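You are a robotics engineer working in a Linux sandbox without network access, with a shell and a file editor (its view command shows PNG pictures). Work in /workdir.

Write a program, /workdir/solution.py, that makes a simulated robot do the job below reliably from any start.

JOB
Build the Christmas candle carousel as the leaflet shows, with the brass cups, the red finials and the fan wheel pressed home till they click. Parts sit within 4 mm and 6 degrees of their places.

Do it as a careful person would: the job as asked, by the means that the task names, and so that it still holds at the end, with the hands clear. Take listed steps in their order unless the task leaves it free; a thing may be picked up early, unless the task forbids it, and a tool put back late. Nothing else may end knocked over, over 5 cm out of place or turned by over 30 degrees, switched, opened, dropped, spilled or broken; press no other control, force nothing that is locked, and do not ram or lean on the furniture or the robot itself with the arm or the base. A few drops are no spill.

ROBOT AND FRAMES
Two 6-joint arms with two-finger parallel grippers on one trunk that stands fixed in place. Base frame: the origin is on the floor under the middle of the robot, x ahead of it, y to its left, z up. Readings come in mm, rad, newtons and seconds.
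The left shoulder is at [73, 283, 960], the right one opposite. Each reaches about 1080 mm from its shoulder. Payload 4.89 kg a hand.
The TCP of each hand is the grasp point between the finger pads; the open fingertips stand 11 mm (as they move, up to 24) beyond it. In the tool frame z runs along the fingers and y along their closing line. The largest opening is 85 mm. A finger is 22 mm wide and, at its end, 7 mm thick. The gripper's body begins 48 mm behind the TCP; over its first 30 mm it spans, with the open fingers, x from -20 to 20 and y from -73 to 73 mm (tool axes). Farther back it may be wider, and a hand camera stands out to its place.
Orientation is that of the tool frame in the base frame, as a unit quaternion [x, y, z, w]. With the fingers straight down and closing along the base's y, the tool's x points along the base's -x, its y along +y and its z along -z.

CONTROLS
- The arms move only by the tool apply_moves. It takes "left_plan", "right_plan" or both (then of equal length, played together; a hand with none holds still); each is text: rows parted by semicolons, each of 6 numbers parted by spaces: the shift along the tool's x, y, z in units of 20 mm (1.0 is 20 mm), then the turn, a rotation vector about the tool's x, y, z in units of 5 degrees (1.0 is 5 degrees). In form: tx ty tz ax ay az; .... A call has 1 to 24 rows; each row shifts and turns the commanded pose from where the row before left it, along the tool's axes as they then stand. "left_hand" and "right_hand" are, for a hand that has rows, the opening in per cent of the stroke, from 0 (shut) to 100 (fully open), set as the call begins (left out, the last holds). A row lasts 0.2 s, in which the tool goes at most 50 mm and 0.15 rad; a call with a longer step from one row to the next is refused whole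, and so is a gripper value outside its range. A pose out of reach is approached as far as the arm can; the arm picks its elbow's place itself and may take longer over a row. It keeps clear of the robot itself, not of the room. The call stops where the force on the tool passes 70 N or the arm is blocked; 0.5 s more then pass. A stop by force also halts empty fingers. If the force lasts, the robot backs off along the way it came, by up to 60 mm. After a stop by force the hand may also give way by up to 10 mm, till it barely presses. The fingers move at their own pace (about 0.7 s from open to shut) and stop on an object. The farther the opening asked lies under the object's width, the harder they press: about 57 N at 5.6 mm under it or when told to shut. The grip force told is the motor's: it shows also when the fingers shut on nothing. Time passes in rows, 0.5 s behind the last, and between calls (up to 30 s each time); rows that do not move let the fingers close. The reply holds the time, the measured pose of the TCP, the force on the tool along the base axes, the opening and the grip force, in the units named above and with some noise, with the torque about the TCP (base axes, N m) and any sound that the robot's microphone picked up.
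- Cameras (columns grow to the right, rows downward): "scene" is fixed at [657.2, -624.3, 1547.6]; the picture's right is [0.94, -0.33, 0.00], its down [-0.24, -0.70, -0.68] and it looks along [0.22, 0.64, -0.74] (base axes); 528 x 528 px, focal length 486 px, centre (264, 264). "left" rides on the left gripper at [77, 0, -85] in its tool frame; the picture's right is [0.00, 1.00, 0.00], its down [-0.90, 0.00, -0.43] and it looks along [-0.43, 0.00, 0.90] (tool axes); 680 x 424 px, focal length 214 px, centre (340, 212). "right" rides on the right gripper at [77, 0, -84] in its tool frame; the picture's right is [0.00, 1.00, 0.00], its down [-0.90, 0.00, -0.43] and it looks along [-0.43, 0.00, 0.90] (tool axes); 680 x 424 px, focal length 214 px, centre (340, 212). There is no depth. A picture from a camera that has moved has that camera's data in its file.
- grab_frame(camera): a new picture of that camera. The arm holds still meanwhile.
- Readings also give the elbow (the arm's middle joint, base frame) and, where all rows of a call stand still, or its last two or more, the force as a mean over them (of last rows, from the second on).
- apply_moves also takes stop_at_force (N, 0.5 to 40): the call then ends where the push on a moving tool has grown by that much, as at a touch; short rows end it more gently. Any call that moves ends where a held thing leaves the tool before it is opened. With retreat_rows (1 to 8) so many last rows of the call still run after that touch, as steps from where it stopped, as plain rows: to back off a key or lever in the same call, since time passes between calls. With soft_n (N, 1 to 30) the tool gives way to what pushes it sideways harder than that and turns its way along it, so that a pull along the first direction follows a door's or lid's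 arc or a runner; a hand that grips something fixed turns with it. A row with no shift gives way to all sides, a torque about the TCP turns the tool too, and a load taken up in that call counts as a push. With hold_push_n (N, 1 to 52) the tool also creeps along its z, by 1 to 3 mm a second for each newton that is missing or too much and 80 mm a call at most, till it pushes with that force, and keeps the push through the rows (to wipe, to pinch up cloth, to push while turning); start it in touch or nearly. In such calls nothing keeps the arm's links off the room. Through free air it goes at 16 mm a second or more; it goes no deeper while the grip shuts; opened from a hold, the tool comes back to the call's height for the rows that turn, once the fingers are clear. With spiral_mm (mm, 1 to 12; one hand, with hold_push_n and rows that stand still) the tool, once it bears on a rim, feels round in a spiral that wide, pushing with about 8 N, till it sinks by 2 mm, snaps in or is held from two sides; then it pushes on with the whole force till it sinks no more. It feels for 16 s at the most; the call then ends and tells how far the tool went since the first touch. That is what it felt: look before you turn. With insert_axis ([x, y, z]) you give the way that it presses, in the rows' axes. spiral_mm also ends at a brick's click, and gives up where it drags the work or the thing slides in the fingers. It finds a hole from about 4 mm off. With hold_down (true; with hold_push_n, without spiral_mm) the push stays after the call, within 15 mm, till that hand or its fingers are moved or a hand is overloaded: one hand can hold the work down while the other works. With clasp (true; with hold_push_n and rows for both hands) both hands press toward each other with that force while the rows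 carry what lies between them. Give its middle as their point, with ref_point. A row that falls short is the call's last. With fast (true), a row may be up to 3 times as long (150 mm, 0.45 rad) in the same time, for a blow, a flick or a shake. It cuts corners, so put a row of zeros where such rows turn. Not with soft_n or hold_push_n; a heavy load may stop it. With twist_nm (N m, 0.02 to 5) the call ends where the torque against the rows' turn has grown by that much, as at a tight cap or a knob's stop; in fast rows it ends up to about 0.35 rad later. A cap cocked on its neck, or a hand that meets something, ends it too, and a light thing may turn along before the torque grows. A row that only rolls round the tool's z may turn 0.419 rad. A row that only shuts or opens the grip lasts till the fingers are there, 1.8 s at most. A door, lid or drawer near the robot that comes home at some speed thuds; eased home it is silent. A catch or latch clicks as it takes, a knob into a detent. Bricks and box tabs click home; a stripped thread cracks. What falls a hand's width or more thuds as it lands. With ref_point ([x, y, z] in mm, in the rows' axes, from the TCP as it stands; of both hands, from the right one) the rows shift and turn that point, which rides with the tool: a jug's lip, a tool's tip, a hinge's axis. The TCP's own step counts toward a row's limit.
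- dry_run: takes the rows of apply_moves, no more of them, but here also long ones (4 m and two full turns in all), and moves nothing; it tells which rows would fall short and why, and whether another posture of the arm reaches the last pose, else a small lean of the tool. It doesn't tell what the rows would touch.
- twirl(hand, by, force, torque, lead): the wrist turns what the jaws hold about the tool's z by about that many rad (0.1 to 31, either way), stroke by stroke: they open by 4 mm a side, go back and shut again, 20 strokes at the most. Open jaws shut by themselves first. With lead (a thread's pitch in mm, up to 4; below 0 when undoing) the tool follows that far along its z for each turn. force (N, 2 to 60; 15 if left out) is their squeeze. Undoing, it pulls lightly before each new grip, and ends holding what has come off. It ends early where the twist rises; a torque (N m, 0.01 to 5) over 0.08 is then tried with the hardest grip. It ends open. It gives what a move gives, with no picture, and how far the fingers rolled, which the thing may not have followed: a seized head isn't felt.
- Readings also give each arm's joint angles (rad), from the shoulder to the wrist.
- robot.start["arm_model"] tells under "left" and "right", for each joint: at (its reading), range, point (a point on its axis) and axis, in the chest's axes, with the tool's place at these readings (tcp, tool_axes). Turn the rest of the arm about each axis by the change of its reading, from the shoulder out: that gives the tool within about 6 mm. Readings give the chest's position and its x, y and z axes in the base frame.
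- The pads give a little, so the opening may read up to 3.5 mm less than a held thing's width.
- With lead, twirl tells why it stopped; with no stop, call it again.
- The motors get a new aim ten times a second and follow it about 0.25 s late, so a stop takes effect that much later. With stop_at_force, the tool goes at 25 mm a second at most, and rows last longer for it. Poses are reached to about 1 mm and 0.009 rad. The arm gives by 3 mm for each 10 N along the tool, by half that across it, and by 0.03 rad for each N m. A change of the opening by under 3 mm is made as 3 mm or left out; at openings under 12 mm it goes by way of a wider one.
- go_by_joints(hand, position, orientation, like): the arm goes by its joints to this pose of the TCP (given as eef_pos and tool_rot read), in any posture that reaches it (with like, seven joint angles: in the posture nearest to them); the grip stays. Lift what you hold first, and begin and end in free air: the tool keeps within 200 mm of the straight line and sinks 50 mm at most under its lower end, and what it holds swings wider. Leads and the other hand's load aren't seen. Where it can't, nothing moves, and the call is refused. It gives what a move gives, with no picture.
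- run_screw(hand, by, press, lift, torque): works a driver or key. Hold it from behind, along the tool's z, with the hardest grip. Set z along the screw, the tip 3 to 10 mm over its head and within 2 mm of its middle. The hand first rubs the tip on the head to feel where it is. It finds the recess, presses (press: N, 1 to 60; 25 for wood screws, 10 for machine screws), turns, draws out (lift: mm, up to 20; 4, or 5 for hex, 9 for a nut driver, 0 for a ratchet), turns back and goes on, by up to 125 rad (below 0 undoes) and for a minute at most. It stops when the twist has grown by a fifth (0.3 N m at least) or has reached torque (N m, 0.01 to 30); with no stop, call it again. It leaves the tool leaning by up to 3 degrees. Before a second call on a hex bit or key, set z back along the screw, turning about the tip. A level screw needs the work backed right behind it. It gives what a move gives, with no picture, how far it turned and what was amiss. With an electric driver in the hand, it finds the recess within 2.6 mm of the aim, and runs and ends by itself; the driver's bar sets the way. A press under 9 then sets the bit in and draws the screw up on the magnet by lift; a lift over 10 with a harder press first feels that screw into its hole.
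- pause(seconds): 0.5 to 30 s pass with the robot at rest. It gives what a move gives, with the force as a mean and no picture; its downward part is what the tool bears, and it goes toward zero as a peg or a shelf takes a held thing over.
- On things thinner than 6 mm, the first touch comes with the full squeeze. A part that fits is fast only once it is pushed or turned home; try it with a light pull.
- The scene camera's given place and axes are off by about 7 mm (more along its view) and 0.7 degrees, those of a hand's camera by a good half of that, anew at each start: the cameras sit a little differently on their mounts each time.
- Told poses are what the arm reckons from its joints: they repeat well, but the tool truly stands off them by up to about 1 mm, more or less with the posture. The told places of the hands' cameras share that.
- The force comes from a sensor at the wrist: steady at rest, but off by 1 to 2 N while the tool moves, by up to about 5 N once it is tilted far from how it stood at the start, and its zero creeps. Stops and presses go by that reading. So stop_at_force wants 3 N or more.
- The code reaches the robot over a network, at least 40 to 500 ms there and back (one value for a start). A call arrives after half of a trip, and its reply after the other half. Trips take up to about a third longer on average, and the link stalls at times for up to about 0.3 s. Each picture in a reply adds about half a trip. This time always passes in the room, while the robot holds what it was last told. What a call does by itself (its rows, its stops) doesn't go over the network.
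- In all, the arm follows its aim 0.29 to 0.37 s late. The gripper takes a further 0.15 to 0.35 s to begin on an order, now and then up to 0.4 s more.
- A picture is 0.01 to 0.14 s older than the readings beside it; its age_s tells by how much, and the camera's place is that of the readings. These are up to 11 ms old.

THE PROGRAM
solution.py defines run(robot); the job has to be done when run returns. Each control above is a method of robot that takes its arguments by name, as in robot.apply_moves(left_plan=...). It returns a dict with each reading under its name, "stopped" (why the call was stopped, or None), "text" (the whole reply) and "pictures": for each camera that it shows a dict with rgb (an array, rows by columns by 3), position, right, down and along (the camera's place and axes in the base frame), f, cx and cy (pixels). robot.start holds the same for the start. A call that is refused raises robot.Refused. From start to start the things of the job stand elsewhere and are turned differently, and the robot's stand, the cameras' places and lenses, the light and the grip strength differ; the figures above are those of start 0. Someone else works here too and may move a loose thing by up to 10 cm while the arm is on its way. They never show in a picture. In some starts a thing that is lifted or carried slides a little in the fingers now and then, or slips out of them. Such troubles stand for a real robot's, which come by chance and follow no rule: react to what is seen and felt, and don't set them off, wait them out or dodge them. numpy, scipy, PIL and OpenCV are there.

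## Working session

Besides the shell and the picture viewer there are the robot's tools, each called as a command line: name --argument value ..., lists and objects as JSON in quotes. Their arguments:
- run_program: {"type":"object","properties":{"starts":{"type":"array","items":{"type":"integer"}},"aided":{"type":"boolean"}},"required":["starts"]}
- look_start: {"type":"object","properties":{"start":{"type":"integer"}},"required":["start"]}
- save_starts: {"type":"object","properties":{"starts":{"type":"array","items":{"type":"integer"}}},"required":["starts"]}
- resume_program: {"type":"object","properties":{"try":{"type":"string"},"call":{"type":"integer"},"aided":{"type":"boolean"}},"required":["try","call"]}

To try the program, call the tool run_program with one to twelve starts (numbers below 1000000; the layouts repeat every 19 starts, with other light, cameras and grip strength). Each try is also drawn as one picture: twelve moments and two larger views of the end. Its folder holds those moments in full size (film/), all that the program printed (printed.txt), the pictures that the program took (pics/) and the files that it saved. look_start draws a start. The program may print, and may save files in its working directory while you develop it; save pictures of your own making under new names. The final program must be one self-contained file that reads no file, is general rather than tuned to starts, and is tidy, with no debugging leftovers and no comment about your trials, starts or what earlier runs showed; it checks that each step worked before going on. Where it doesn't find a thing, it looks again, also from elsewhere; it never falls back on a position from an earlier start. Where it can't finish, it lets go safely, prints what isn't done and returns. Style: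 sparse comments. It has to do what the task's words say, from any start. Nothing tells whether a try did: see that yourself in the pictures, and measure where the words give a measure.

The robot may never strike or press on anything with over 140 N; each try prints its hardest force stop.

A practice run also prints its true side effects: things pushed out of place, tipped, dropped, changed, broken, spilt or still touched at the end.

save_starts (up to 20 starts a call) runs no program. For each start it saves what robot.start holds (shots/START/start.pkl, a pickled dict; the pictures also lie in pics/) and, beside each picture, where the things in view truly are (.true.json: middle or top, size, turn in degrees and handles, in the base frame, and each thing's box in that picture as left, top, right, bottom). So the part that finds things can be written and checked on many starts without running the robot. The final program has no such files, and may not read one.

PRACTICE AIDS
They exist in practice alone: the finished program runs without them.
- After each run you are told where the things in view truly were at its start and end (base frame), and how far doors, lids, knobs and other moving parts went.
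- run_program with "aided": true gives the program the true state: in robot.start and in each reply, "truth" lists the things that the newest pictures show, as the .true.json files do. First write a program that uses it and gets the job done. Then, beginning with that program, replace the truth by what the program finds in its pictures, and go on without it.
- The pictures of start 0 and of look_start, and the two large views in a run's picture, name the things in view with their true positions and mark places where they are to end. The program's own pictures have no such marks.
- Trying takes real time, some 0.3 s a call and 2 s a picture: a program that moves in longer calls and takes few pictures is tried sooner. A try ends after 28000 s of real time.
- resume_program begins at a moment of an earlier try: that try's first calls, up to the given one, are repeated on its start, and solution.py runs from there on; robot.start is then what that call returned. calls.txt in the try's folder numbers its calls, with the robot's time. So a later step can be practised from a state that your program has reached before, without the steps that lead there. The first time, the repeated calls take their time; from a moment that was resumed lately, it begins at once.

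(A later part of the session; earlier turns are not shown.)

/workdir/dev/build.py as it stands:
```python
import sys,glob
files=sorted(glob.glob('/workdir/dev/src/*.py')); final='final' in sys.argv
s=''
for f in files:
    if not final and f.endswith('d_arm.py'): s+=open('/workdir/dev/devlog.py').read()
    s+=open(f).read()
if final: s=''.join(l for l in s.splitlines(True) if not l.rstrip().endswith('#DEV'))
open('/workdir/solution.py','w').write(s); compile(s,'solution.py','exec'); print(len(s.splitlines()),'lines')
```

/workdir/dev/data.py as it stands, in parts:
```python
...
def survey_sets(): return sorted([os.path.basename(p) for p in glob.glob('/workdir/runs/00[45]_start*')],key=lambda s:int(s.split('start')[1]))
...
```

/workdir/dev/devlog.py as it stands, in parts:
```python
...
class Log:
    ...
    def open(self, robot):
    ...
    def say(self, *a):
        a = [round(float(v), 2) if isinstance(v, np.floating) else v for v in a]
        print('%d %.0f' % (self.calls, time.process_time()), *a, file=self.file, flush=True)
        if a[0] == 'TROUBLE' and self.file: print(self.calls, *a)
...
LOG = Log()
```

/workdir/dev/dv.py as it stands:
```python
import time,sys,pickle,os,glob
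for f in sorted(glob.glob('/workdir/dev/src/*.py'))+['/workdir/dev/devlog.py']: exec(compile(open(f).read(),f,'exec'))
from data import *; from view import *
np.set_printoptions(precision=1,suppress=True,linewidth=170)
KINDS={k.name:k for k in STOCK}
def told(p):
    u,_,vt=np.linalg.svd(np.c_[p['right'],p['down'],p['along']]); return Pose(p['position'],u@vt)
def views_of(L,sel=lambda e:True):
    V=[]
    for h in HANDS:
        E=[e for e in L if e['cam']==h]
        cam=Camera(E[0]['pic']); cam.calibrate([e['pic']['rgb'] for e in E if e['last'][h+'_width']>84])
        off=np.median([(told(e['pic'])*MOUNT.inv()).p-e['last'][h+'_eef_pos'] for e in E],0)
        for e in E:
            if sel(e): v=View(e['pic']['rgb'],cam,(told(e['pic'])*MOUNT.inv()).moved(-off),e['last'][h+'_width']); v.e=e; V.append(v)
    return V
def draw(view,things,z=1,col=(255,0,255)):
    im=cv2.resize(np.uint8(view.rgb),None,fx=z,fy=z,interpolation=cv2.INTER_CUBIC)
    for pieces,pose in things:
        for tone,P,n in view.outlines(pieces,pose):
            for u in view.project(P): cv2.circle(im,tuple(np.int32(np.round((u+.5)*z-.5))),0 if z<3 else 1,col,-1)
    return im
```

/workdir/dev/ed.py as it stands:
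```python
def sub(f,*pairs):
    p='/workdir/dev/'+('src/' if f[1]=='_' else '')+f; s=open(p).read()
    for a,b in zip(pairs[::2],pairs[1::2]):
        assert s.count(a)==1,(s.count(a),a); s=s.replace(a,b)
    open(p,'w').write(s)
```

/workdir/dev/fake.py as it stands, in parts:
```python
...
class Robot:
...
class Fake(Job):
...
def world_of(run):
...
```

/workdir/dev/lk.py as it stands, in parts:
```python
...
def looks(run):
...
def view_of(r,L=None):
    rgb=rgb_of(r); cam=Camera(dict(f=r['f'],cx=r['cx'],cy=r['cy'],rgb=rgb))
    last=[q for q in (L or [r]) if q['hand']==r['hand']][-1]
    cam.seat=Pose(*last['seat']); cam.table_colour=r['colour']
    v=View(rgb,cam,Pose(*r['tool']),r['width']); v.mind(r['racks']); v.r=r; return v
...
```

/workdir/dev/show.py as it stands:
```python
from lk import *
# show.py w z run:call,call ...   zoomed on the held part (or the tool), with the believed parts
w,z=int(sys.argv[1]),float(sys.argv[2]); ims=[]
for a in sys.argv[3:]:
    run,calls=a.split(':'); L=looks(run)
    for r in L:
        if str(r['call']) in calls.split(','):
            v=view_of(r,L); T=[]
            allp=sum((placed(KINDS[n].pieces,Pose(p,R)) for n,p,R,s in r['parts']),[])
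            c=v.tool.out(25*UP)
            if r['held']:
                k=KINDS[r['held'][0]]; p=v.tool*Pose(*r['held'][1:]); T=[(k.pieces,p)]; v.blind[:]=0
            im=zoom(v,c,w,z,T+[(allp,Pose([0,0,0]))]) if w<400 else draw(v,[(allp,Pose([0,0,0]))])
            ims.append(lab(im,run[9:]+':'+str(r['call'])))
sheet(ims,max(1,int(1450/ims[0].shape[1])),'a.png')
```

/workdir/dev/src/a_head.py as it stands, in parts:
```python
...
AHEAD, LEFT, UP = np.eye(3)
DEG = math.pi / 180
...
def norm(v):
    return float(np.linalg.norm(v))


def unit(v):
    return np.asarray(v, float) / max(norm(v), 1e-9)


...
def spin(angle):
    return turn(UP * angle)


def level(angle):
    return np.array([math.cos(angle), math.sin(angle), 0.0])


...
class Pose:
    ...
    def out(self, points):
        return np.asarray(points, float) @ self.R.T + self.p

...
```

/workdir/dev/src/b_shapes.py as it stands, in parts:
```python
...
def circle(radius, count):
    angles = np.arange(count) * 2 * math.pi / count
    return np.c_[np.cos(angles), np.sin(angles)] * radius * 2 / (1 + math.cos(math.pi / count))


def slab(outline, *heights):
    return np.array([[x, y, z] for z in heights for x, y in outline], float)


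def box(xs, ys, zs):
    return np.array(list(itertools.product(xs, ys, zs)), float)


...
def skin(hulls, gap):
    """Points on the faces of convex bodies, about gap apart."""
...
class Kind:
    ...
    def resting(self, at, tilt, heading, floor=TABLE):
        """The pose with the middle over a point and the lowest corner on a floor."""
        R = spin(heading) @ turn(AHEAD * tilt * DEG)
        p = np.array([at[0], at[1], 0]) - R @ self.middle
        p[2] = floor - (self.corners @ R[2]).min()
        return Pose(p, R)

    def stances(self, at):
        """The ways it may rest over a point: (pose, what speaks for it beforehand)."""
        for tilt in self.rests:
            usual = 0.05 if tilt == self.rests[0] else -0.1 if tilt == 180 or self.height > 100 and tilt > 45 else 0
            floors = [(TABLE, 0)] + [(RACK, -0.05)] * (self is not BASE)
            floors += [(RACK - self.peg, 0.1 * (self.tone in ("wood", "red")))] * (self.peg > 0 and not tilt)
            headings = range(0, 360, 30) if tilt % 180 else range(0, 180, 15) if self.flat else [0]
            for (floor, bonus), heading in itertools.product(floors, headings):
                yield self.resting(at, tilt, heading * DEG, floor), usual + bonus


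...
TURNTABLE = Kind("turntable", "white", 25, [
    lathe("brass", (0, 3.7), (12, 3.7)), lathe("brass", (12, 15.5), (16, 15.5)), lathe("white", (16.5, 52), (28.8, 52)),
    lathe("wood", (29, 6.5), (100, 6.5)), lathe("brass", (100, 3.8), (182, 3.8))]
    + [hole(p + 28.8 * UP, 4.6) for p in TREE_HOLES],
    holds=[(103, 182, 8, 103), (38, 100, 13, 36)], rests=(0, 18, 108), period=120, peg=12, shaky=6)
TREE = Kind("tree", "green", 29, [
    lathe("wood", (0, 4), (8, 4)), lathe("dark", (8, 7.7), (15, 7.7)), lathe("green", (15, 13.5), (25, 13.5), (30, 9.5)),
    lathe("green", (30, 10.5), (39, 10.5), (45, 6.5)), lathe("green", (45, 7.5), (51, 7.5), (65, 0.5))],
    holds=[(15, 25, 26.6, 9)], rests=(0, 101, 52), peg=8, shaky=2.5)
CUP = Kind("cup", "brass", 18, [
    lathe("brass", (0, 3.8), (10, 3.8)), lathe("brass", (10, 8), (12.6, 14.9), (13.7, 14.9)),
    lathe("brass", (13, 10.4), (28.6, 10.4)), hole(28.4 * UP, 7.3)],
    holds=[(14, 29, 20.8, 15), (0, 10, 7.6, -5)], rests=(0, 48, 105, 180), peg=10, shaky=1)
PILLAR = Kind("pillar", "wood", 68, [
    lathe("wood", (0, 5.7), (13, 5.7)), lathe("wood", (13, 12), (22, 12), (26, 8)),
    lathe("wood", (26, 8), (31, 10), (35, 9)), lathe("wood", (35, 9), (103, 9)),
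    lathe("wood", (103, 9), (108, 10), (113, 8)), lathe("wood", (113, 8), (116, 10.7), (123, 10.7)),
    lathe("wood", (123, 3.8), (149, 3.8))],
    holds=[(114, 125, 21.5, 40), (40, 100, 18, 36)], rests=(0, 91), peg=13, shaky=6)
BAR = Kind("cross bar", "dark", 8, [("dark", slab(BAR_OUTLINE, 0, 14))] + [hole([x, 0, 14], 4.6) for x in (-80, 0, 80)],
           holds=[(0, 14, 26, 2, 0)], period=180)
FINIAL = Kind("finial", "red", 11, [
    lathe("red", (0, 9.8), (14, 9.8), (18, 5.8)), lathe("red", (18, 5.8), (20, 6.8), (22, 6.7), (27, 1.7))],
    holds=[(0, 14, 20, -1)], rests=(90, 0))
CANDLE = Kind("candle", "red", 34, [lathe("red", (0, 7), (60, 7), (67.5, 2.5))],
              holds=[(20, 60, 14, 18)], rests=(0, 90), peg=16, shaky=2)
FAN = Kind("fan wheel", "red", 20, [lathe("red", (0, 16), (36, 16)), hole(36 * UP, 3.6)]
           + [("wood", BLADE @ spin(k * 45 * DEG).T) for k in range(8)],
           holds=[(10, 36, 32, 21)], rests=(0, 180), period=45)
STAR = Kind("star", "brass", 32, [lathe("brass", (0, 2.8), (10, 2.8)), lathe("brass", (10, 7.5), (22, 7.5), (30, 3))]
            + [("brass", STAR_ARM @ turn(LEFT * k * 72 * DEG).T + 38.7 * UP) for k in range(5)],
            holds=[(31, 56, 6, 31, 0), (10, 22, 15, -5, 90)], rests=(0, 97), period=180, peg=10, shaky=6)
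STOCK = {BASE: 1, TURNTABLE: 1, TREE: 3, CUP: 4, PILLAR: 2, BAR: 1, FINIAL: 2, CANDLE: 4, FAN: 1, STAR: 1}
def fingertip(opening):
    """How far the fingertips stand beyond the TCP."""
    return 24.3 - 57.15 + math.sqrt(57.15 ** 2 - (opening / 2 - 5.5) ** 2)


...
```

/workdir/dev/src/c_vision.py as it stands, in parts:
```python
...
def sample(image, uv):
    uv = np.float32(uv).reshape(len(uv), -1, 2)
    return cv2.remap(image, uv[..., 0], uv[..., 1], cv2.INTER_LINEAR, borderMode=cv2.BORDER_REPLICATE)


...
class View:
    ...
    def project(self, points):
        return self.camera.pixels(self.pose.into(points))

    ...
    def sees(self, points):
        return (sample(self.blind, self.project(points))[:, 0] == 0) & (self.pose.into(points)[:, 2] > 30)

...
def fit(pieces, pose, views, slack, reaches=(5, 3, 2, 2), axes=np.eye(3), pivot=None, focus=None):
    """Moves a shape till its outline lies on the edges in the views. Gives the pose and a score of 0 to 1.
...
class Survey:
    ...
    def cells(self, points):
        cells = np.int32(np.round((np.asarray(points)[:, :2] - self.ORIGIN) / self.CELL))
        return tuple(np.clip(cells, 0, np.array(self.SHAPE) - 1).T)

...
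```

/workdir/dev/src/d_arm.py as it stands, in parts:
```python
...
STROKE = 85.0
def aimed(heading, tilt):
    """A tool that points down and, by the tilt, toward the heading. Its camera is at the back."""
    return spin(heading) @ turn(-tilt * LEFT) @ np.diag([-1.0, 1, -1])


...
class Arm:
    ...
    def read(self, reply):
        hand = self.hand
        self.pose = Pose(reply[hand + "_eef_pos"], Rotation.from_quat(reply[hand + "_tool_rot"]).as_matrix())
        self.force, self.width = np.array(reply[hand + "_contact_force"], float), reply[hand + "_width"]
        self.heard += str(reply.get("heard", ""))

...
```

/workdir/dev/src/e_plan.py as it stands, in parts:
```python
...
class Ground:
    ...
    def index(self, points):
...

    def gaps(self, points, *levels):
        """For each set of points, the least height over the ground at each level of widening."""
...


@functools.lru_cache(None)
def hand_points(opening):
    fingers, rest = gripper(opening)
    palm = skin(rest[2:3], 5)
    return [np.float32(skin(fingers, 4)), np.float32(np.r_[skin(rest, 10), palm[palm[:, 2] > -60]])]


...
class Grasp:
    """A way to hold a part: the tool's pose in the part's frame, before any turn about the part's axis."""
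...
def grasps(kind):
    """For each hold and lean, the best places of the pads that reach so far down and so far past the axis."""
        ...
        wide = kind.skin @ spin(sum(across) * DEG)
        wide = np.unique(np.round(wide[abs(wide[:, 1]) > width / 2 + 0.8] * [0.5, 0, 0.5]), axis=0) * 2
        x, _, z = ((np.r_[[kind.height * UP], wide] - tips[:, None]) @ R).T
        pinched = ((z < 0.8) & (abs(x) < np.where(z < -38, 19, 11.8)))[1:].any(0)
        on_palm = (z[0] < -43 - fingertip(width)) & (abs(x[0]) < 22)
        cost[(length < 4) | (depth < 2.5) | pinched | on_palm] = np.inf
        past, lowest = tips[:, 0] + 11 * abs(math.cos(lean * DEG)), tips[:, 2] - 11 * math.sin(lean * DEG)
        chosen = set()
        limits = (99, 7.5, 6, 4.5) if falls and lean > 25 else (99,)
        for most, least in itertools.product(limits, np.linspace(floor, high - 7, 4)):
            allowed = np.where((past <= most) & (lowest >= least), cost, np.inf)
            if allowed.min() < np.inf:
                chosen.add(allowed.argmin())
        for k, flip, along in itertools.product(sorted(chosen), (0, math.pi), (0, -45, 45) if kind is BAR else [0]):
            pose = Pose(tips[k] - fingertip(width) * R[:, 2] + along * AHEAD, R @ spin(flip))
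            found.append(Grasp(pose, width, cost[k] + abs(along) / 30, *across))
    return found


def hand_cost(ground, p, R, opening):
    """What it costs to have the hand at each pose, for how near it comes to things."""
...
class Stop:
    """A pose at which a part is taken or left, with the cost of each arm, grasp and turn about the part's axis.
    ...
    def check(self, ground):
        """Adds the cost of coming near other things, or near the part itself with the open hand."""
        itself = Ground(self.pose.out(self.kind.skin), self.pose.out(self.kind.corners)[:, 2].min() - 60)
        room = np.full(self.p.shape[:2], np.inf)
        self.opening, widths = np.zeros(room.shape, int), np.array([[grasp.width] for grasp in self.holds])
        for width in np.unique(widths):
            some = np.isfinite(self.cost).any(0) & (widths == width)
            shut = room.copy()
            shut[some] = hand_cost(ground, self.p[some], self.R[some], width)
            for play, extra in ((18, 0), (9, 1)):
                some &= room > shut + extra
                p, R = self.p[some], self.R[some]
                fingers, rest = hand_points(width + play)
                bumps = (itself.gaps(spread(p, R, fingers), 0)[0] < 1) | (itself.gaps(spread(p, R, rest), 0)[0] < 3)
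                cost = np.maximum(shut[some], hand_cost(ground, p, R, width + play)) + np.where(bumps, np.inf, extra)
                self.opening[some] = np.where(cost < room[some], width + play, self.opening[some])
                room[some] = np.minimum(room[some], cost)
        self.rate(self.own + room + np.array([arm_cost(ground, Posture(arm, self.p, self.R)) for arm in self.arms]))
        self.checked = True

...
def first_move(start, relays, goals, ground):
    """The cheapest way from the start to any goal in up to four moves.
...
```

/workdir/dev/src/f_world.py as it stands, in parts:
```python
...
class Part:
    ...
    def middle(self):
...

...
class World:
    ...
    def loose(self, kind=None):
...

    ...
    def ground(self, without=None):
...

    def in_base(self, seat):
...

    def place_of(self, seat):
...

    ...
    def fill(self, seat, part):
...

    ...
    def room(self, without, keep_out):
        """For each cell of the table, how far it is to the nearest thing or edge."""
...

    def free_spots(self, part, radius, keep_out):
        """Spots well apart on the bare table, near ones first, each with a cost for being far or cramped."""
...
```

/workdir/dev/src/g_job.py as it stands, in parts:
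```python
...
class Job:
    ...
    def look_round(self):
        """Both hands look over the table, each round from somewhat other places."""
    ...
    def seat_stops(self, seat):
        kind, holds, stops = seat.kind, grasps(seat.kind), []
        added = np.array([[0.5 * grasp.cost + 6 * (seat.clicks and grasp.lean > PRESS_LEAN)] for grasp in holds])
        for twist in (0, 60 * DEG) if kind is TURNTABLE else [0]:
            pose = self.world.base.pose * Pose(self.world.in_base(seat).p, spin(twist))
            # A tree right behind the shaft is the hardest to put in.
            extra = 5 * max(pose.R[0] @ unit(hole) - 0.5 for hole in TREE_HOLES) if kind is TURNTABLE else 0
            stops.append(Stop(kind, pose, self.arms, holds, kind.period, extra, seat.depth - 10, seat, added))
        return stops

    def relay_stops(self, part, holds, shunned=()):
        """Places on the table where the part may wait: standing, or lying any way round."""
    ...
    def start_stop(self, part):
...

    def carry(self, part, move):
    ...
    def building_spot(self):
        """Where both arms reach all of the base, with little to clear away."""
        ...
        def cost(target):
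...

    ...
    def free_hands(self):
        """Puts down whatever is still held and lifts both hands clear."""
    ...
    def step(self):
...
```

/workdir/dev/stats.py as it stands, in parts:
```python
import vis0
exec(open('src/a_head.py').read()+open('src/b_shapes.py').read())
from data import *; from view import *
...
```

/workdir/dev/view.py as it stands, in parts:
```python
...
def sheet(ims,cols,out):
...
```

```bash
cd /workdir/dev; python3 - <<'E'
from ed import sub
sub('b_shapes.py','''            usual = 0.05 if tilt == self.rests[0] else -0.1 if tilt == 180 or self.height > 100 and tilt > 45 else 0
''','''            large = max(self.height, 2 * self.radius) > 100
            usual = 0.05 if tilt == self.rests[0] else -0.1 if large and tilt > 45 else -0.03 * (tilt == 180)
''')
E
cat > tumble.py <<'E'
from fake import *
CASES=[(CUP,180),(CUP,105),(CUP,48),(TREE,101),(TREE,52),(PILLAR,91),(CANDLE,90),(CANDLE,0),(STAR,97),(FINIAL,90),(TURNTABLE,108),(TURNTABLE,18),(BAR,0),(FAN,0)]
def case(k,kind,tilt,seed):
    rng=np.random.default_rng(seed); run=[r for r in survey_sets() if int(r[-2:])%19==k][0]
    LOG.file=open('/workdir/dev/cache/t_%d_%s_%d_%d.txt'%(k,kind.name[:4],tilt,seed),'w'); LOG.move=lambda *a:None
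    w=world_of(run); r=Robot(); j=Fake(r); r.job=j; j.world=w; j.rounds=1; j.n=0
    try:
        while not j.base_ready: j.step()
    except Trouble: return 'base'
    for s in w.seats:
        if s.kind is kind: break
        if not w.loose(s.kind): return 'lack'
        p=w.loose(s.kind)[0]; w.survey.bare[w.survey.cells(p.middle+skin([box((-20,20),(-20,20),(0,1))],1))]=1; p.pose=w.place_of(s); w.fill(s,p); s.pressed=True; p.racked=False
    P=w.loose(kind); part=P[rng.integers(len(P))]
    S=[s for s in w.seats if s.kind is kind]; rng.shuffle(S)
    for p,s in zip([p for p in P if p is not part],S): p.pose=w.place_of(s); w.fill(s,p); s.pressed=True; p.racked=False
    g=w.ground(part)
    for _ in range(500):
        pose=kind.resting(part.middle+level(rng.uniform(0,7))*rng.uniform(20,110),tilt,rng.uniform(0,7)); pts=pose.out(kind.skin)
        if g.gaps(pts+UP,0)[0]>0 and w.survey.table[w.survey.cells(pts)].mean()>0.95: break
    else: return 'noroom'
    part.pose=pose; part.racked=False; j.n=0
    try:
        while not all(s.done for s in S) and j.n<10: j.step()
    except Trouble as t: return 'X(%d,%d)'%tuple(pose.p[:2])
    return str(j.n)+'b'*(r.bad>0)
if __name__=='__main__':
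    for c in eval(sys.argv[1]):
        kind,tilt=CASES[c]; print(kind.name,tilt,' '.join('%d:%s'%(k,case(k,kind,tilt,k+int(sys.argv[3]))) for k in eval(sys.argv[2])),flush=True)
E
(timeout 560 python3 tumble.py 'range(0,14,2)' 'range(0,19,3)' 0 > f1.txt 2>&1 &); timeout 560 python3 tumble.py 'range(1,14,2)' 'range(0,19,3)' 0 > f2.txt 2>&1; sleep 10; cat f1.txt f2.txt
```

```text
cup 180 0:3 3:3 6:3 9:3 12:3 15:3 18:3
cup 48 0:2 3:2 6:1 9:1 12:2 15:1 18:1
tree 52 0:1 3:1 6:1 9:1 12:1 15:1 18:1
candle 90 0:2 3:2 6:1 9:1 12:X(846,-80) 15:X(829,-60) 18:1
star 97 0:X(707,409) 3:X(858,499) 6:X(701,119) 9:X(932,464) 12:X(667,658) 15:X(855,276) 18:X(882,187)
turntable 108 0:1 3:1 6:1 9:1 12:2 15:2 18:1
cross bar 0 0:1 3:1 6:1 9:1 12:1 15:1 18:1
cup 105 0:4 3:3 6:3 9:2 12:3 15:2 18:2
tree 101 0:3 3:2 6:2 9:2 12:4 15:2 18:2
pillar 91 0:2 3:1 6:1 9:1 12:1 15:2 18:1
candle 0 0:1 3:1 6:1 9:1 12:1 15:1 18:1
finial 90 0:2 3:X(1027,240) 6:2 9:2 12:3 15:3 18:2
turntable 18 0:1 3:1 6:1 9:1 12:1 15:1 18:1
fan wheel 0 0:X(1189,361) 3:1 6:1 9:1 12:1 15:2 18:1
```

```bash
cd /workdir/dev; cat > t4.py <<'E'
from fake import *
w=world_of([r for r in survey_sets() if int(r[-2:])%19==6][0]); r=Robot(); j=Fake(r); j.world=w
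part=w.loose(STAR)[0]; w.parts=[part,w.base]; w.fixed=w.fixed[:0]
for hd in (0,90,180,270):
    part.pose=STAR.resting((720,200),97,hd*DEG); s=j.start_stop(part); a=np.isfinite(s.cost).any((0,2)); s.check(w.ground(part)); b=np.isfinite(s.cost).any((0,2))
    print(hd,sorted({(g.width,round(g.lean/DEG)) for g,x in zip(s.holds,a) if x}),sorted({(g.width,round(g.lean/DEG)) for g,x in zip(s.holds,b) if x}))
for g in grasps(STAR):
    if g.width==15 and g.pose.R[1,1]>0 and g.lean<1.4: print(round(g.lean/DEG),round(g.cost,1),g.pose.out(fingertip(15)*UP).round(0),end='; ')
print(part.pose.out([[0,0,0],[0,0,10],[0,0,22],[0,0,59]]))
E
python3 t4.py; python3 show.py 110 5 013_start12:500,503,505,507,509 013_start13:580,582,584,586 2>&1 | tail -1; grep -E "PLAN star" ../runs/013_start1[23]/log.txt | cut -c1-90
```

```text
0 [(15, 38), (15, 45), (15, 52), (15, 59), (15, 75), (15, 90), (15, 105), (15, 128)] [(15, 38), (15, 45), (15, 52), (15, 59), (15, 75), (15, 90), (15, 105), (15, 128)]
90 [(15, 52), (15, 59), (15, 75), (15, 90), (15, 105), (15, 128)] [(15, 52), (15, 59), (15, 75), (15, 90), (15, 105), (15, 128)]
180 [(15, 38), (15, 45), (15, 52), (15, 59), (15, 75), (15, 90), (15, 105), (15, 128)] [(15, 38), (15, 45), (15, 52), (15, 59), (15, 75), (15, 90), (15, 105), (15, 128)]
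270 [(15, 38), (15, 45), (15, 52), (15, 59), (15, 75), (15, 90), (15, 105), (15, 128)] [(15, 38), (15, 45), (15, 52), (15, 59), (15, 75), (15, 90), (15, 105), (15, 128)]
30 2.5 [-6.  0.  5.]; 38 1.9 [-3.  0.  4.]; 38 1.9 [-2.  0.  2.]; 45 1.7 [-2.  0.  5.]; 45 1.7 [-1.  0.  4.]; 45 1.6 [0. 0. 3.]; 52 1.6 [-1.  0.  6.]; 52 1.5 [0. 0. 5.]; 59 2.4 [-2.  0.  8.]; 59 1.5 [0. 0. 7.]; 59 1.4 [3. 0. 5.]; 75 1.6 [1. 0. 8.]; 75 1.4 [3. 0. 8.]; 75 1.3 [4. 0. 8.]; 75 1.1 [12.  0.  6.]; [[751.8 200.  750.3]
 [741.8 200.  749. ]
 [729.9 200.  747.6]
 [693.2 200.  743.1]]
../runs/013_start12/log.txt:491 72 PLAN star t0 left lean 0 c0.7 [716. 547. 796.] t0 r-48 
../runs/013_start13/log.txt:571 89 PLAN star t0 left lean 0 c0.7 [676. 301. 796.] t0 r48 s
```

```bash
cd /workdir/dev; cat >> tumble.py <<'E'
E
python3 - <<'E'
import re
s=open('tumble.py').read()
s=s.replace("    except Trouble as t: return 'X(%d,%d)'%tuple(pose.p[:2])","""    except Trouble as t:
        g=w.ground(part); im=cv2.applyColorMap(np.uint8(np.clip(g.maps[0].reshape(g.shape)*3.,0,255)),cv2.COLORMAP_VIRIDIS)
        im.reshape(-1,3)[g.index(part.pose.out(kind.skin))]=(255,0,0); i,jj=np.int32((part.middle[:2]-g.origin)/2)
        FAILS.append(lab(cv2.resize(np.pad(im,((70,70),(70,70),(0,0)))[i:i+140,jj:jj+140][::-1,::-1].copy(),None,fx=2,fy=2),'%s %d %d,%d'%(kind.name,k,*part.middle[:2])))
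        return 'X(%d,%d)'%tuple(pose.p[:2])""").replace("def case(","FAILS=[]\ndef case(")
s+="    if FAILS: sheet(FAILS,5,'t%s.png'%sys.argv[3])\n"
open('tumble.py','w').write(s)
E
(timeout 560 python3 tumble.py '[6,9,13]' 'range(0,19)' 0 > f1.txt 2>&1 &); timeout 560 python3 tumble.py '[6,5,3]' 'range(0,19)' 100 > f2.txt 2>&1; sleep 40; cat f1.txt f2.txt
```

```text
candle 90 0:2 1:2 2:2 3:2 4:2 5:2 6:1 7:1 8:1 9:1 10:1 11:X(879,-159) 12:X(846,-80) 13:X(859,-253) 14:lack 15:X(829,-60) 16:2 17:1 18:1
finial 90 0:2 1:2 2:X(635,280) 3:X(1027,240) 4:2 5:3 6:2 7:2 8:3 9:2 10:3 11:2 12:3 13:3 14:lack 15:3 16:3 17:4 18:2
fan wheel 0 0:X(1189,361) 1:2 2:1 3:1 4:1 5:1 6:1 7:1 8:1 9:1 10:2 11:1 12:1 13:1 14:lack 15:2 16:1 17:2 18:1
candle 90 0:2 1:1 2:1 3:2 4:2 5:1 6:1 7:1 8:1 9:1 10:1 11:X(736,-111) 12:1 13:2 14:lack 15:2 16:2 17:2 18:2
pillar 91 0:1 1:1 2:1 3:1 4:1 5:1 6:1 7:1 8:1 9:X(783,403) 10:2 11:1 12:1 13:2 14:lack 15:X(870,426) 16:1 17:2 18:1
tree 101 0:3 1:3 2:3 3:2 4:2 5:2 6:2 7:2 8:3 9:2 10:2 11:2 12:3 13:2 14:3 15:2 16:2 17:2 18:3
```

```bash
cd /workdir/dev; python3 -c "
import cv2,numpy as np
a=cv2.imread('/workdir/pics/t0.png'); b=cv2.imread('/workdir/pics/t100.png'); cv2.imwrite('/workdir/pics/a.png',np.vstack([a,b]))"; grep -h -B3 -E "TROUBLE|\[99\]" cache/t_2_fini_90_2.txt | cut -c1-120 | tail -5
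```

```text
0 111 PLAN finial t91 left lean 90 c1.0 [643. -50. 768.] t1 r-20 s633 38 -> spot t90 [804. 187. 769.] t0 r-7 s670 38
0 112 PLAN cross bar t0 left lean 0 c1.1 [692.  46. 767.] t0 r74 s625 44 -> spot t0 [801. 562. 768.] t0 r-9 s644 44
0 112 drag right 0.1 [-135.1   -2.9    0. ] 5
0 113 cost finial [[99]]
```

View /workdir/pics/a.png

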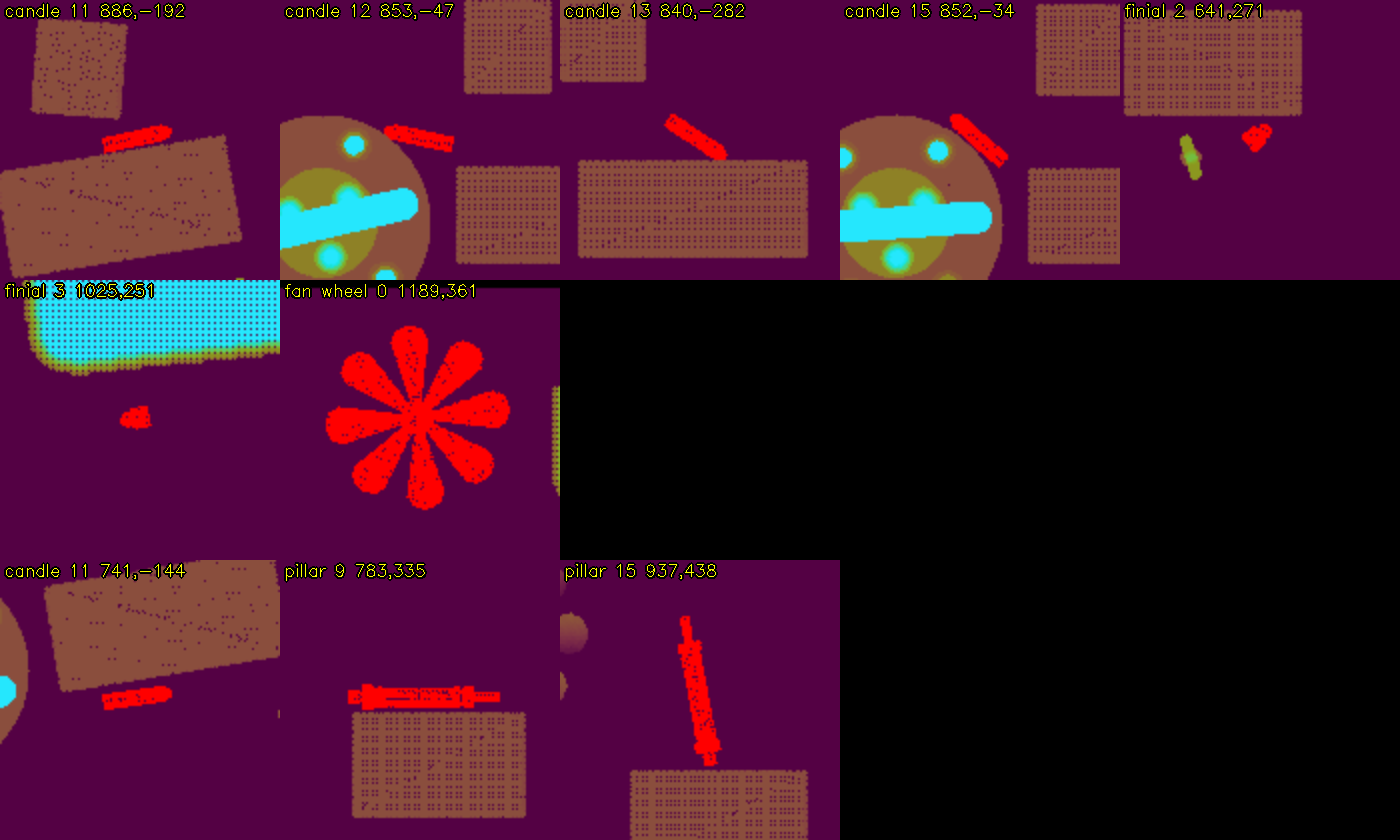

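```bash
cd /workdir/dev; cat > t2.py <<'E'
from lk import *
C=[]
for run in [os.path.basename(d) for d in glob.glob('/workdir/runs/01[23]*')]:
    L=looks(run)
    for r in L:
        tool=Pose(*r['tool'])
        for nm,p,R,s in r['parts']:
            P=Pose(p,R); eye=(tool*Pose(*r['seat'])).p; d=eye-P.out(38*UP)
            if nm=='star' and abs(unit(d)@P.R[:,1])>0.62 and norm(d)<230: C.append((norm(d)/abs(unit(d)@P.R[:,1]),run,r,P,L))
ims=[]
for _,run,r,P,L in sorted(C,key=lambda c:c[0]):
    v=view_of(r,L)
    if not v.sees(P.out(STAR.corners)).all(): continue
    P,_=fit(STAR.pieces,P,[v],(3,3,0.01,.01,.01,5),(3,2,2))
    a,b=np.meshgrid(np.arange(-25,25,1/7),np.arange(66,-4,-1/7))
    pts=P.p+a[...,None]*P.R[:,0]+b[...,None]*P.axis
    im=np.ascontiguousarray(sample(v.rgb,v.project(pts)))
    for z in range(0,66,2): cv2.line(im,(0,(66-z)*7),(24 if z%10==0 else 10,(66-z)*7),(0,0,0))
    for x,y,z in STAR.corners:
        if abs(y)<1e-6 or y==3: cv2.circle(im,(int((x+25)*7),int((66-z)*7)),2,(0,255,255),-1)
    ims.append(lab(im,'%.2f'%abs(unit(v.pose.p-P.p)@P.R[:,1])))
    if len(ims)==4: break
sheet(ims,4,'a.png')
E
python3 t2.py
```

```text
(no output)
```

View /workdir/pics/a.png

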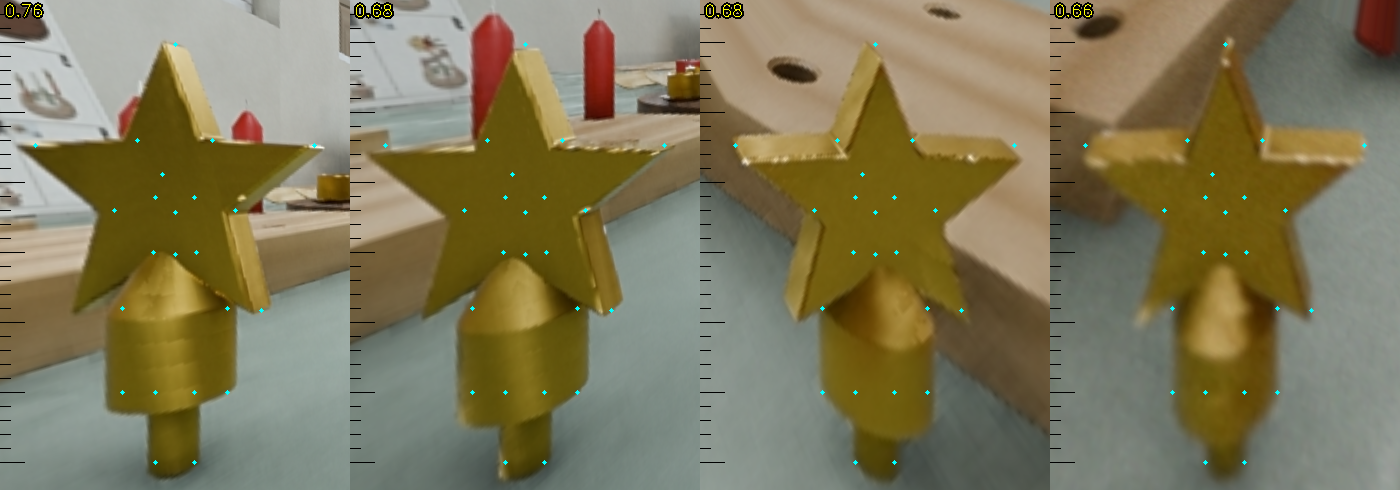

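```bash
cd /workdir/dev; python3 - <<'E'
from ed import sub
sub('b_shapes.py','''holds=[(31, 56, 6, 31, 0), (10, 22, 15, -5, 90)]''','''holds=[(31, 56, 6, 31, 0), (19, 25, 24.6, 4, 90), (42, 48, 40, 20, 90)]''',
'''holds=[(20, 60, 14, 18)]''','''holds=[(20, 60, 14, 18), (0, 14, 14, -9)]''',
'''(40, 100, 18, 36)]''','''(40, 100, 18, 36), (13, 22, 24, -9)]''')
sub('e_plan.py','''            found.append(Grasp(pose, width, cost[k] + abs(along) / 30, *across))
''','''            found.append(Grasp(pose, width, cost[k] + abs(along) / 30 + sum(across) / 30, *across))
    if kind in (FINIAL, CANDLE, CUP):
        for past, aside, flip in itertools.product((4, 7), (0, -6, 6), (-90, 90)):
            tip = [past - fingertip(kind.height), aside, kind.height / 2]
            found.append(Grasp(Pose(tip, aimed(0, 90 * DEG) @ spin(flip * DEG)), kind.height, 6 + abs(aside) / 6 - past / 4))
''',
'''        limits = (99, 7.5, 6, 4.5) if''','''        limits = (99, 7.5, 6, 4.5, 3.5) if''',
'''            for play, extra in ((18, 0), (9, 1)):
''','''            for opening, extra in ((min(width + 18, STROKE), 0), (width + 9, 1)):
''',
'''hand_points(width + play)''','''hand_points(opening)''',
'''hand_cost(ground, p, R, width + play))''','''hand_cost(ground, p, R, opening))''',
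'''np.where(cost < room[some], width + play,''','''np.where(cost < room[some], opening,''')
E
sed -i 's/g.width==15 and g.pose.R\[1,1\]>0 and g.lean<1.4/g.width>15 and g.pose.R[1,1]>0 and g.lean<1.1/; s/fingertip(15)/fingertip(g.width)/' t4.py; python3 t4.py; (timeout 500 python3 tumble.py '[8,9]' 'range(0,19)' 0 > f1.txt 2>&1 &); timeout 500 python3 tumble.py '[6,5]' '[9,11,12,13,15]' 0 > f2.txt 2>&1;  python3 tumble.py '[6,5]' '[9,11,15]' 100 >> f2.txt 2>&1; sleep 100; cat f1.txt f2.txt
```

```text
0 [(25, 38), (25, 45), (25, 52), (25, 59), (25, 75), (25, 90), (25, 105), (25, 128), (40, 105)] [(25, 38), (25, 45), (25, 52), (25, 59), (25, 75), (25, 90), (25, 105), (25, 128), (40, 105)]
90 [(25, 52), (25, 59), (25, 75), (25, 90), (25, 105), (25, 128), (40, 105)] [(25, 52), (25, 59), (25, 75), (25, 90), (25, 105), (25, 128), (40, 105)]
180 [(25, 38), (25, 45), (25, 52), (25, 59), (25, 75), (25, 90), (25, 105), (25, 128), (40, 105)] [(25, 38), (25, 45), (25, 52), (25, 59), (25, 75), (25, 90), (25, 105), (25, 128), (40, 105)]
270 [(25, 38), (25, 45), (25, 52), (25, 59), (25, 75), (25, 90), (25, 105), (25, 128), (40, 105)] [(25, 38), (25, 45), (25, 52), (25, 59), (25, 75), (25, 90), (25, 105), (25, 128), (40, 105)]
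30 5.4 [-6.  0. 15.]; 30 4.9 [-4.  0. 16.]; 30 4.8 [-3.  0. 14.]; 30 4.7 [-1.  0. 11.]; 38 4.9 [-3.  0. 15.]; 38 5.1 [-3.  0. 16.]; 38 4.8 [-2.  0. 16.]; 38 4.8 [-1.  0. 16.]; 38 4.6 [ 3.  0. 11.]; 45 4.9 [-2.  0. 16.]; 45 5.2 [-2.  0. 17.]; 45 4.8 [-1.  0. 17.]; 45 4.7 [ 2.  0. 17.]; 45 4.6 [ 7.  0. 12.]; 52 4.9 [-1.  0. 16.]; 52 5.7 [-1.  0. 18.]; 52 4.8 [-0.  0. 17.]; 52 5.1 [-0.  0. 18.]; 52 4.7 [ 4.  0. 18.]; 52 4.6 [10.  0. 14.]; 59 5.4 [-2.  0. 15.]; 59 4.9 [-0.  0. 17.]; 59 5.7 [-0.  0. 19.]; 59 4.8 [ 1.  0. 17.]; 59 4.9 [ 1.  0. 19.]; 59 4.6 [ 8.  0. 19.]; 59 4.6 [11.  0. 17.]; 0 4.7 [-4.  0. 41.]; 0 4.5 [ 0.  0. 32.]; 0 4.5 [ 0.  0. 34.]; 10 4.5 [ 2.  0. 32.]; 10 4.5 [ 2.  0. 36.]; 10 5.0 [ 6.  0. 43.]; 20 4.5 [ 4.  0. 38.]; 20 4.5 [ 5.  0. 32.]; 20 5.1 [ 8.  0. 45.]; 30 5.4 [-6.  0. 37.]; 30 4.9 [-4.  0. 35.]; 30 5.2 [-4.  0. 40.]; 30 4.8 [-3.  0. 35.]; 30 5.1 [-3.  0. 40.]; 30 4.5 [ 6.  0. 33.]; 30 4.6 [ 6.  0. 40.]; 30 4.5 [ 9.  0. 32.]; 30 5.2 [ 9.  0. 47.]; 38 4.8 [-3.  0. 36.]; 38 4.8 [-2.  0. 35.]; 38 5.5 [-2.  0. 41.]; 38 4.6 [ 7.  0. 41.]; 38 5.1 [ 8.  0. 48.]; 38 4.5 [ 9.  0. 32.]; 38 4.5 [ 9.  0. 34.]; 45 4.9 [-2.  0. 36.]; 45 4.8 [-1.  0. 35.]; 45 5.7 [-1.  0. 42.]; 45 4.5 [ 8.  0. 35.]; 45 4.6 [ 8.  0. 42.]; 45 5.1 [ 8.  0. 49.]; 45 4.5 [10.  0. 32.]; 52 4.9 [-1.  0. 36.]; 52 4.8 [ 0.  0. 35.]; 52 4.8 [ 0.  0. 36.]; 52 5.2 [ 7.  0. 50.]; 52 4.6 [ 8.  0. 43.]; 52 4.5 [11.  0. 36.]; 52 4.5 [16.  0. 32.]; 59 5.4 [-2.  0. 37.]; 59 4.9 [ 0.  0. 36.]; 59 4.9 [ 0.  0. 37.]; 59 4.8 [ 1.  0. 36.]; 59 4.8 [ 1.  0. 37.]; 59 5.8 [ 1.  0. 44.]; 59 5.3 [ 6.  0. 51.]; 59 4.6 [ 9.  0. 44.]; 59 4.5 [14.  0. 37.]; 59 4.5 [19.  0. 32.]; [[751.8 200.  750.3]
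 [741.8 200.  749. ]
 [729.9 200.  747.6]
 [693.2 200.  743.1]]
candle 90 9:1 11:2 12:2 13:2 15:2
pillar 91 9:1 11:1 12:1 13:2 15:2
candle 90 9:1 11:2 15:2
pillar 91 9:X(783,403) 11:1 15:2
```

```bash
cd /workdir/dev; cat f1.txt; pkill -f tumble.py; python3 - <<'E'
from ed import sub
sub('b_shapes.py',''', (42, 48, 40, 20, 90)]''',''']''')
E
(timeout 550 python3 tumble.py '[9]' '[2,3]' 0 > f1.txt 2>&1 &); time timeout 550 python3 tumble.py '[8]' '[0,3,6,9,12,15]' 0; cat f1.txt; cat cache/t_6_star_97_6.txt | tail -4 | cut -c1-150
```

```text
star 97 0:X(707,409) 3:X(858,499) 6:X(701,119) 9:X(932,464) 12:X(667,658) 15:X(855,276)
finial 90 2:X(635,280) 3:3
0 32 PLAN finial t90 left lean 90 c1.0 [690.  92. 769.] t0 r29 s601 38 -> spot t90 [747. 382. 769.] t0 r8 s577 38
0 33 PLAN cross bar t0 right lean 0 c1.1 [771.   6. 767.] t0 r-60 s718 44 -> spot t0 [ 786. -542.  768.] t0 r10 s626 44
0 33 drag left 0.6 [-162.6   41.4    0. ] 20
0 46 cost star [[99]]
real	1m34.735s
user	1m32.133s
sys	0m1.437s
```

```bash
cd /workdir/dev; cat >> t4.py <<'E'
print()
part.pose=STAR.resting((720,200),97,0); s=j.start_stop(part); g=w.ground(part); s.check(g)
R=j.relay_stops(part,grasps(STAR)); print(len(R))
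for q in R[:3]:
    q.check(g); print(q.pose.p,round(q.pose.tilt/DEG),(s.best+q.best).min(),sorted({(h.width,round(h.lean/DEG)) for h,x in zip(q.holds,np.isfinite(q.cost).any((0,2))) if x}))
print([(round(h.lean/DEG),h.pose.out(fingertip(25)*UP).round(0).tolist()) for h,x in zip(s.holds,np.isfinite(s.cost).any((0,2))) if x and h.lean<1.1 and h.pose.R[1,1]>0])
E
python3 t4.py | tail -5
```

```text
252
[893. 148. 740.] 0 inf [(6, 0), (6, 10), (6, 20), (6, 30), (6, 38), (6, 45), (6, 52), (6, 59)]
[893. 148. 740.] 0 inf [(6, 0), (6, 10), (6, 20), (6, 30), (6, 38), (6, 45), (6, 52), (6, 59)]
[893. 148. 740.] 0 inf [(6, 0), (6, 10), (6, 20), (6, 30), (6, 38), (6, 45), (6, 52), (6, 59)]
[(38, [-3.0, 0.0, 15.0]), (38, [-3.0, 0.0, 16.0]), (45, [-2.0, 0.0, 16.0]), (45, [-2.0, 0.0, 17.0]), (52, [-1.0, 0.0, 16.0]), (59, [-2.0, 0.0, 15.0]), (59, [-0.0, 0.0, 17.0])]
```

```bash
cd /workdir/dev; python3 - <<'E'
from ed import sub
sub('e_plan.py','''            for opening, extra in ((min(width + 18, STROKE), 0), (width + 9, 1)):
''','''            for play, extra in ((18, 0), (9, 1), (30, 2.5)):
                opening = min(width + play, STROKE)
''')
sub('g_job.py','''            pose = self.world.base.pose * Pose(self.world.in_base(seat).p, spin(twist))
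''','''            pose = self.world.base.pose * Pose(self.world.in_base(seat).p + 3.5 * UP * (kind is STAR), spin(twist))
''')
E
time timeout 550 python3 tumble.py '[8]' '[0,3,6,9,12,15]' 0; grep -h "PLAN star" cache/t_*_star_97* | cut -c1-150
```

```text
star 97 0:1 3:1 6:1 9:1 12:1 15:2
0 9 PLAN star t97 left lean 45 c5.2 [717. 375. 765.] t52 r54 s646 43 -> SEAT [797.  49. 977.] t45 r-14 s599 55
0 33 PLAN star t97 left lean 45 c5.2 [702. 650. 765.] t52 r24 s768 43 -> SEAT [750.  44. 977.] t45 r-31 s589 55
0 35 PLAN star t0 left lean 0 c0.7 [707.   6. 796.] t0 r12 s661 24 -> spot t0 [815. 238. 796.] t0 r-4 s670 24
0 42 PLAN star t97 left lean 105 c5.0 [877. 264. 770.] t8 r31 s690 43 -> spot t97 [708. 284. 770.] t8 r-47 s532 43
0 46 PLAN star t97 left lean 45 c5.2 [716. 292. 765.] t52 r-23 s711 43 -> SEAT [749.  47. 977.] t45 r-21 s570 55
0 24 PLAN star t0 left lean 0 c0.7 [682.  78. 796.] t0 r17 s603 24 -> spot t0 [890. 235. 796.] t0 r-3 s744 24
0 15 PLAN star t97 left lean 45 c5.2 [836. 471. 765.] t52 r145 s585 43 -> SEAT [749.  -3. 977.] t45 r-30 s610 55
0 22 PLAN star t97 right lean 38 c5.1 [665. 117. 764.] t59 r-158 s605 43 -> SEAT [750.  13. 978.] t38 r25 s620 55
0 27 PLAN star t97 left lean 45 c5.2 [901. 481. 765.] t52 r-142 s608 43 -> SEAT [702.  91. 977.] t45 r5 s479 55
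real	0m45.765s
user	0m44.049s
sys	0m1.613s
```

```bash
cd /workdir/dev; cat > lay.py <<'E'
def lay(job):
    w = job.world; job.look_round(); rng = np.random.default_rng(int(w.base.pose.p[0]))
    job.target = job.building_spot(); track = np.linspace(w.base.pose.p, job.target, 12)
    job.keep_out = np.vstack([slab(circle(r, 400), 0) + p for p in track for r in (40, 80, 120)])
    for kind, tilts in LAY:
        for tilt in tilts:
            for _ in range(5):
                try:
                    if w.stale: job.look_round()
                    parts = sorted(w.loose(kind), key=lambda q: -q.pose.tilt); part = parts[0]
                    if abs(part.pose.tilt / DEG - tilt) < 12: break
                    spots = w.free_spots(part, max(kind.radius, kind.height / 2), job.keep_out)[:8]
                    goals = [Stop(kind, kind.resting(s, tilt, h * DEG), job.arms, grasps(kind), kind.period * kind.flat, c + rng.uniform(0, 3)) for s, c in spots for h in range(0, 360, 60)]
                    move = goals and first_move(job.start_stop(part), job.relay_stops(part, grasps(kind)), goals, w.ground(part))[1]
                    if not move: LOG.say('NOLAY', kind.name, tilt); break
                    job.carry(part, move)
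                except Trouble as t:
                    LOG.say('TROUBLE', 'lay', t); job.free_hands(); w.stale = True
    LOG.say('LAID'); print(LOG.calls, 'laid'); w.stale = True
E
python3 - <<'E'
s=open('build.py').read()
s=s.replace("if final: s=","""L=[a for a in sys.argv if a.startswith('LAY=')]
if L: s=s.replace('    job.run()\\n','    lay(job)\\n    job.run()\\n')+L[0]+'\\n'+open('/workdir/dev/lay.py').read()
if final: s=""")
open('build.py','w').write(s)
E
python3 build.py 'LAY=[(STAR,[97]),(PILLAR,[91]),(CANDLE,[90]),(CUP,[105,180])]'
```

```text
1852 lines
```

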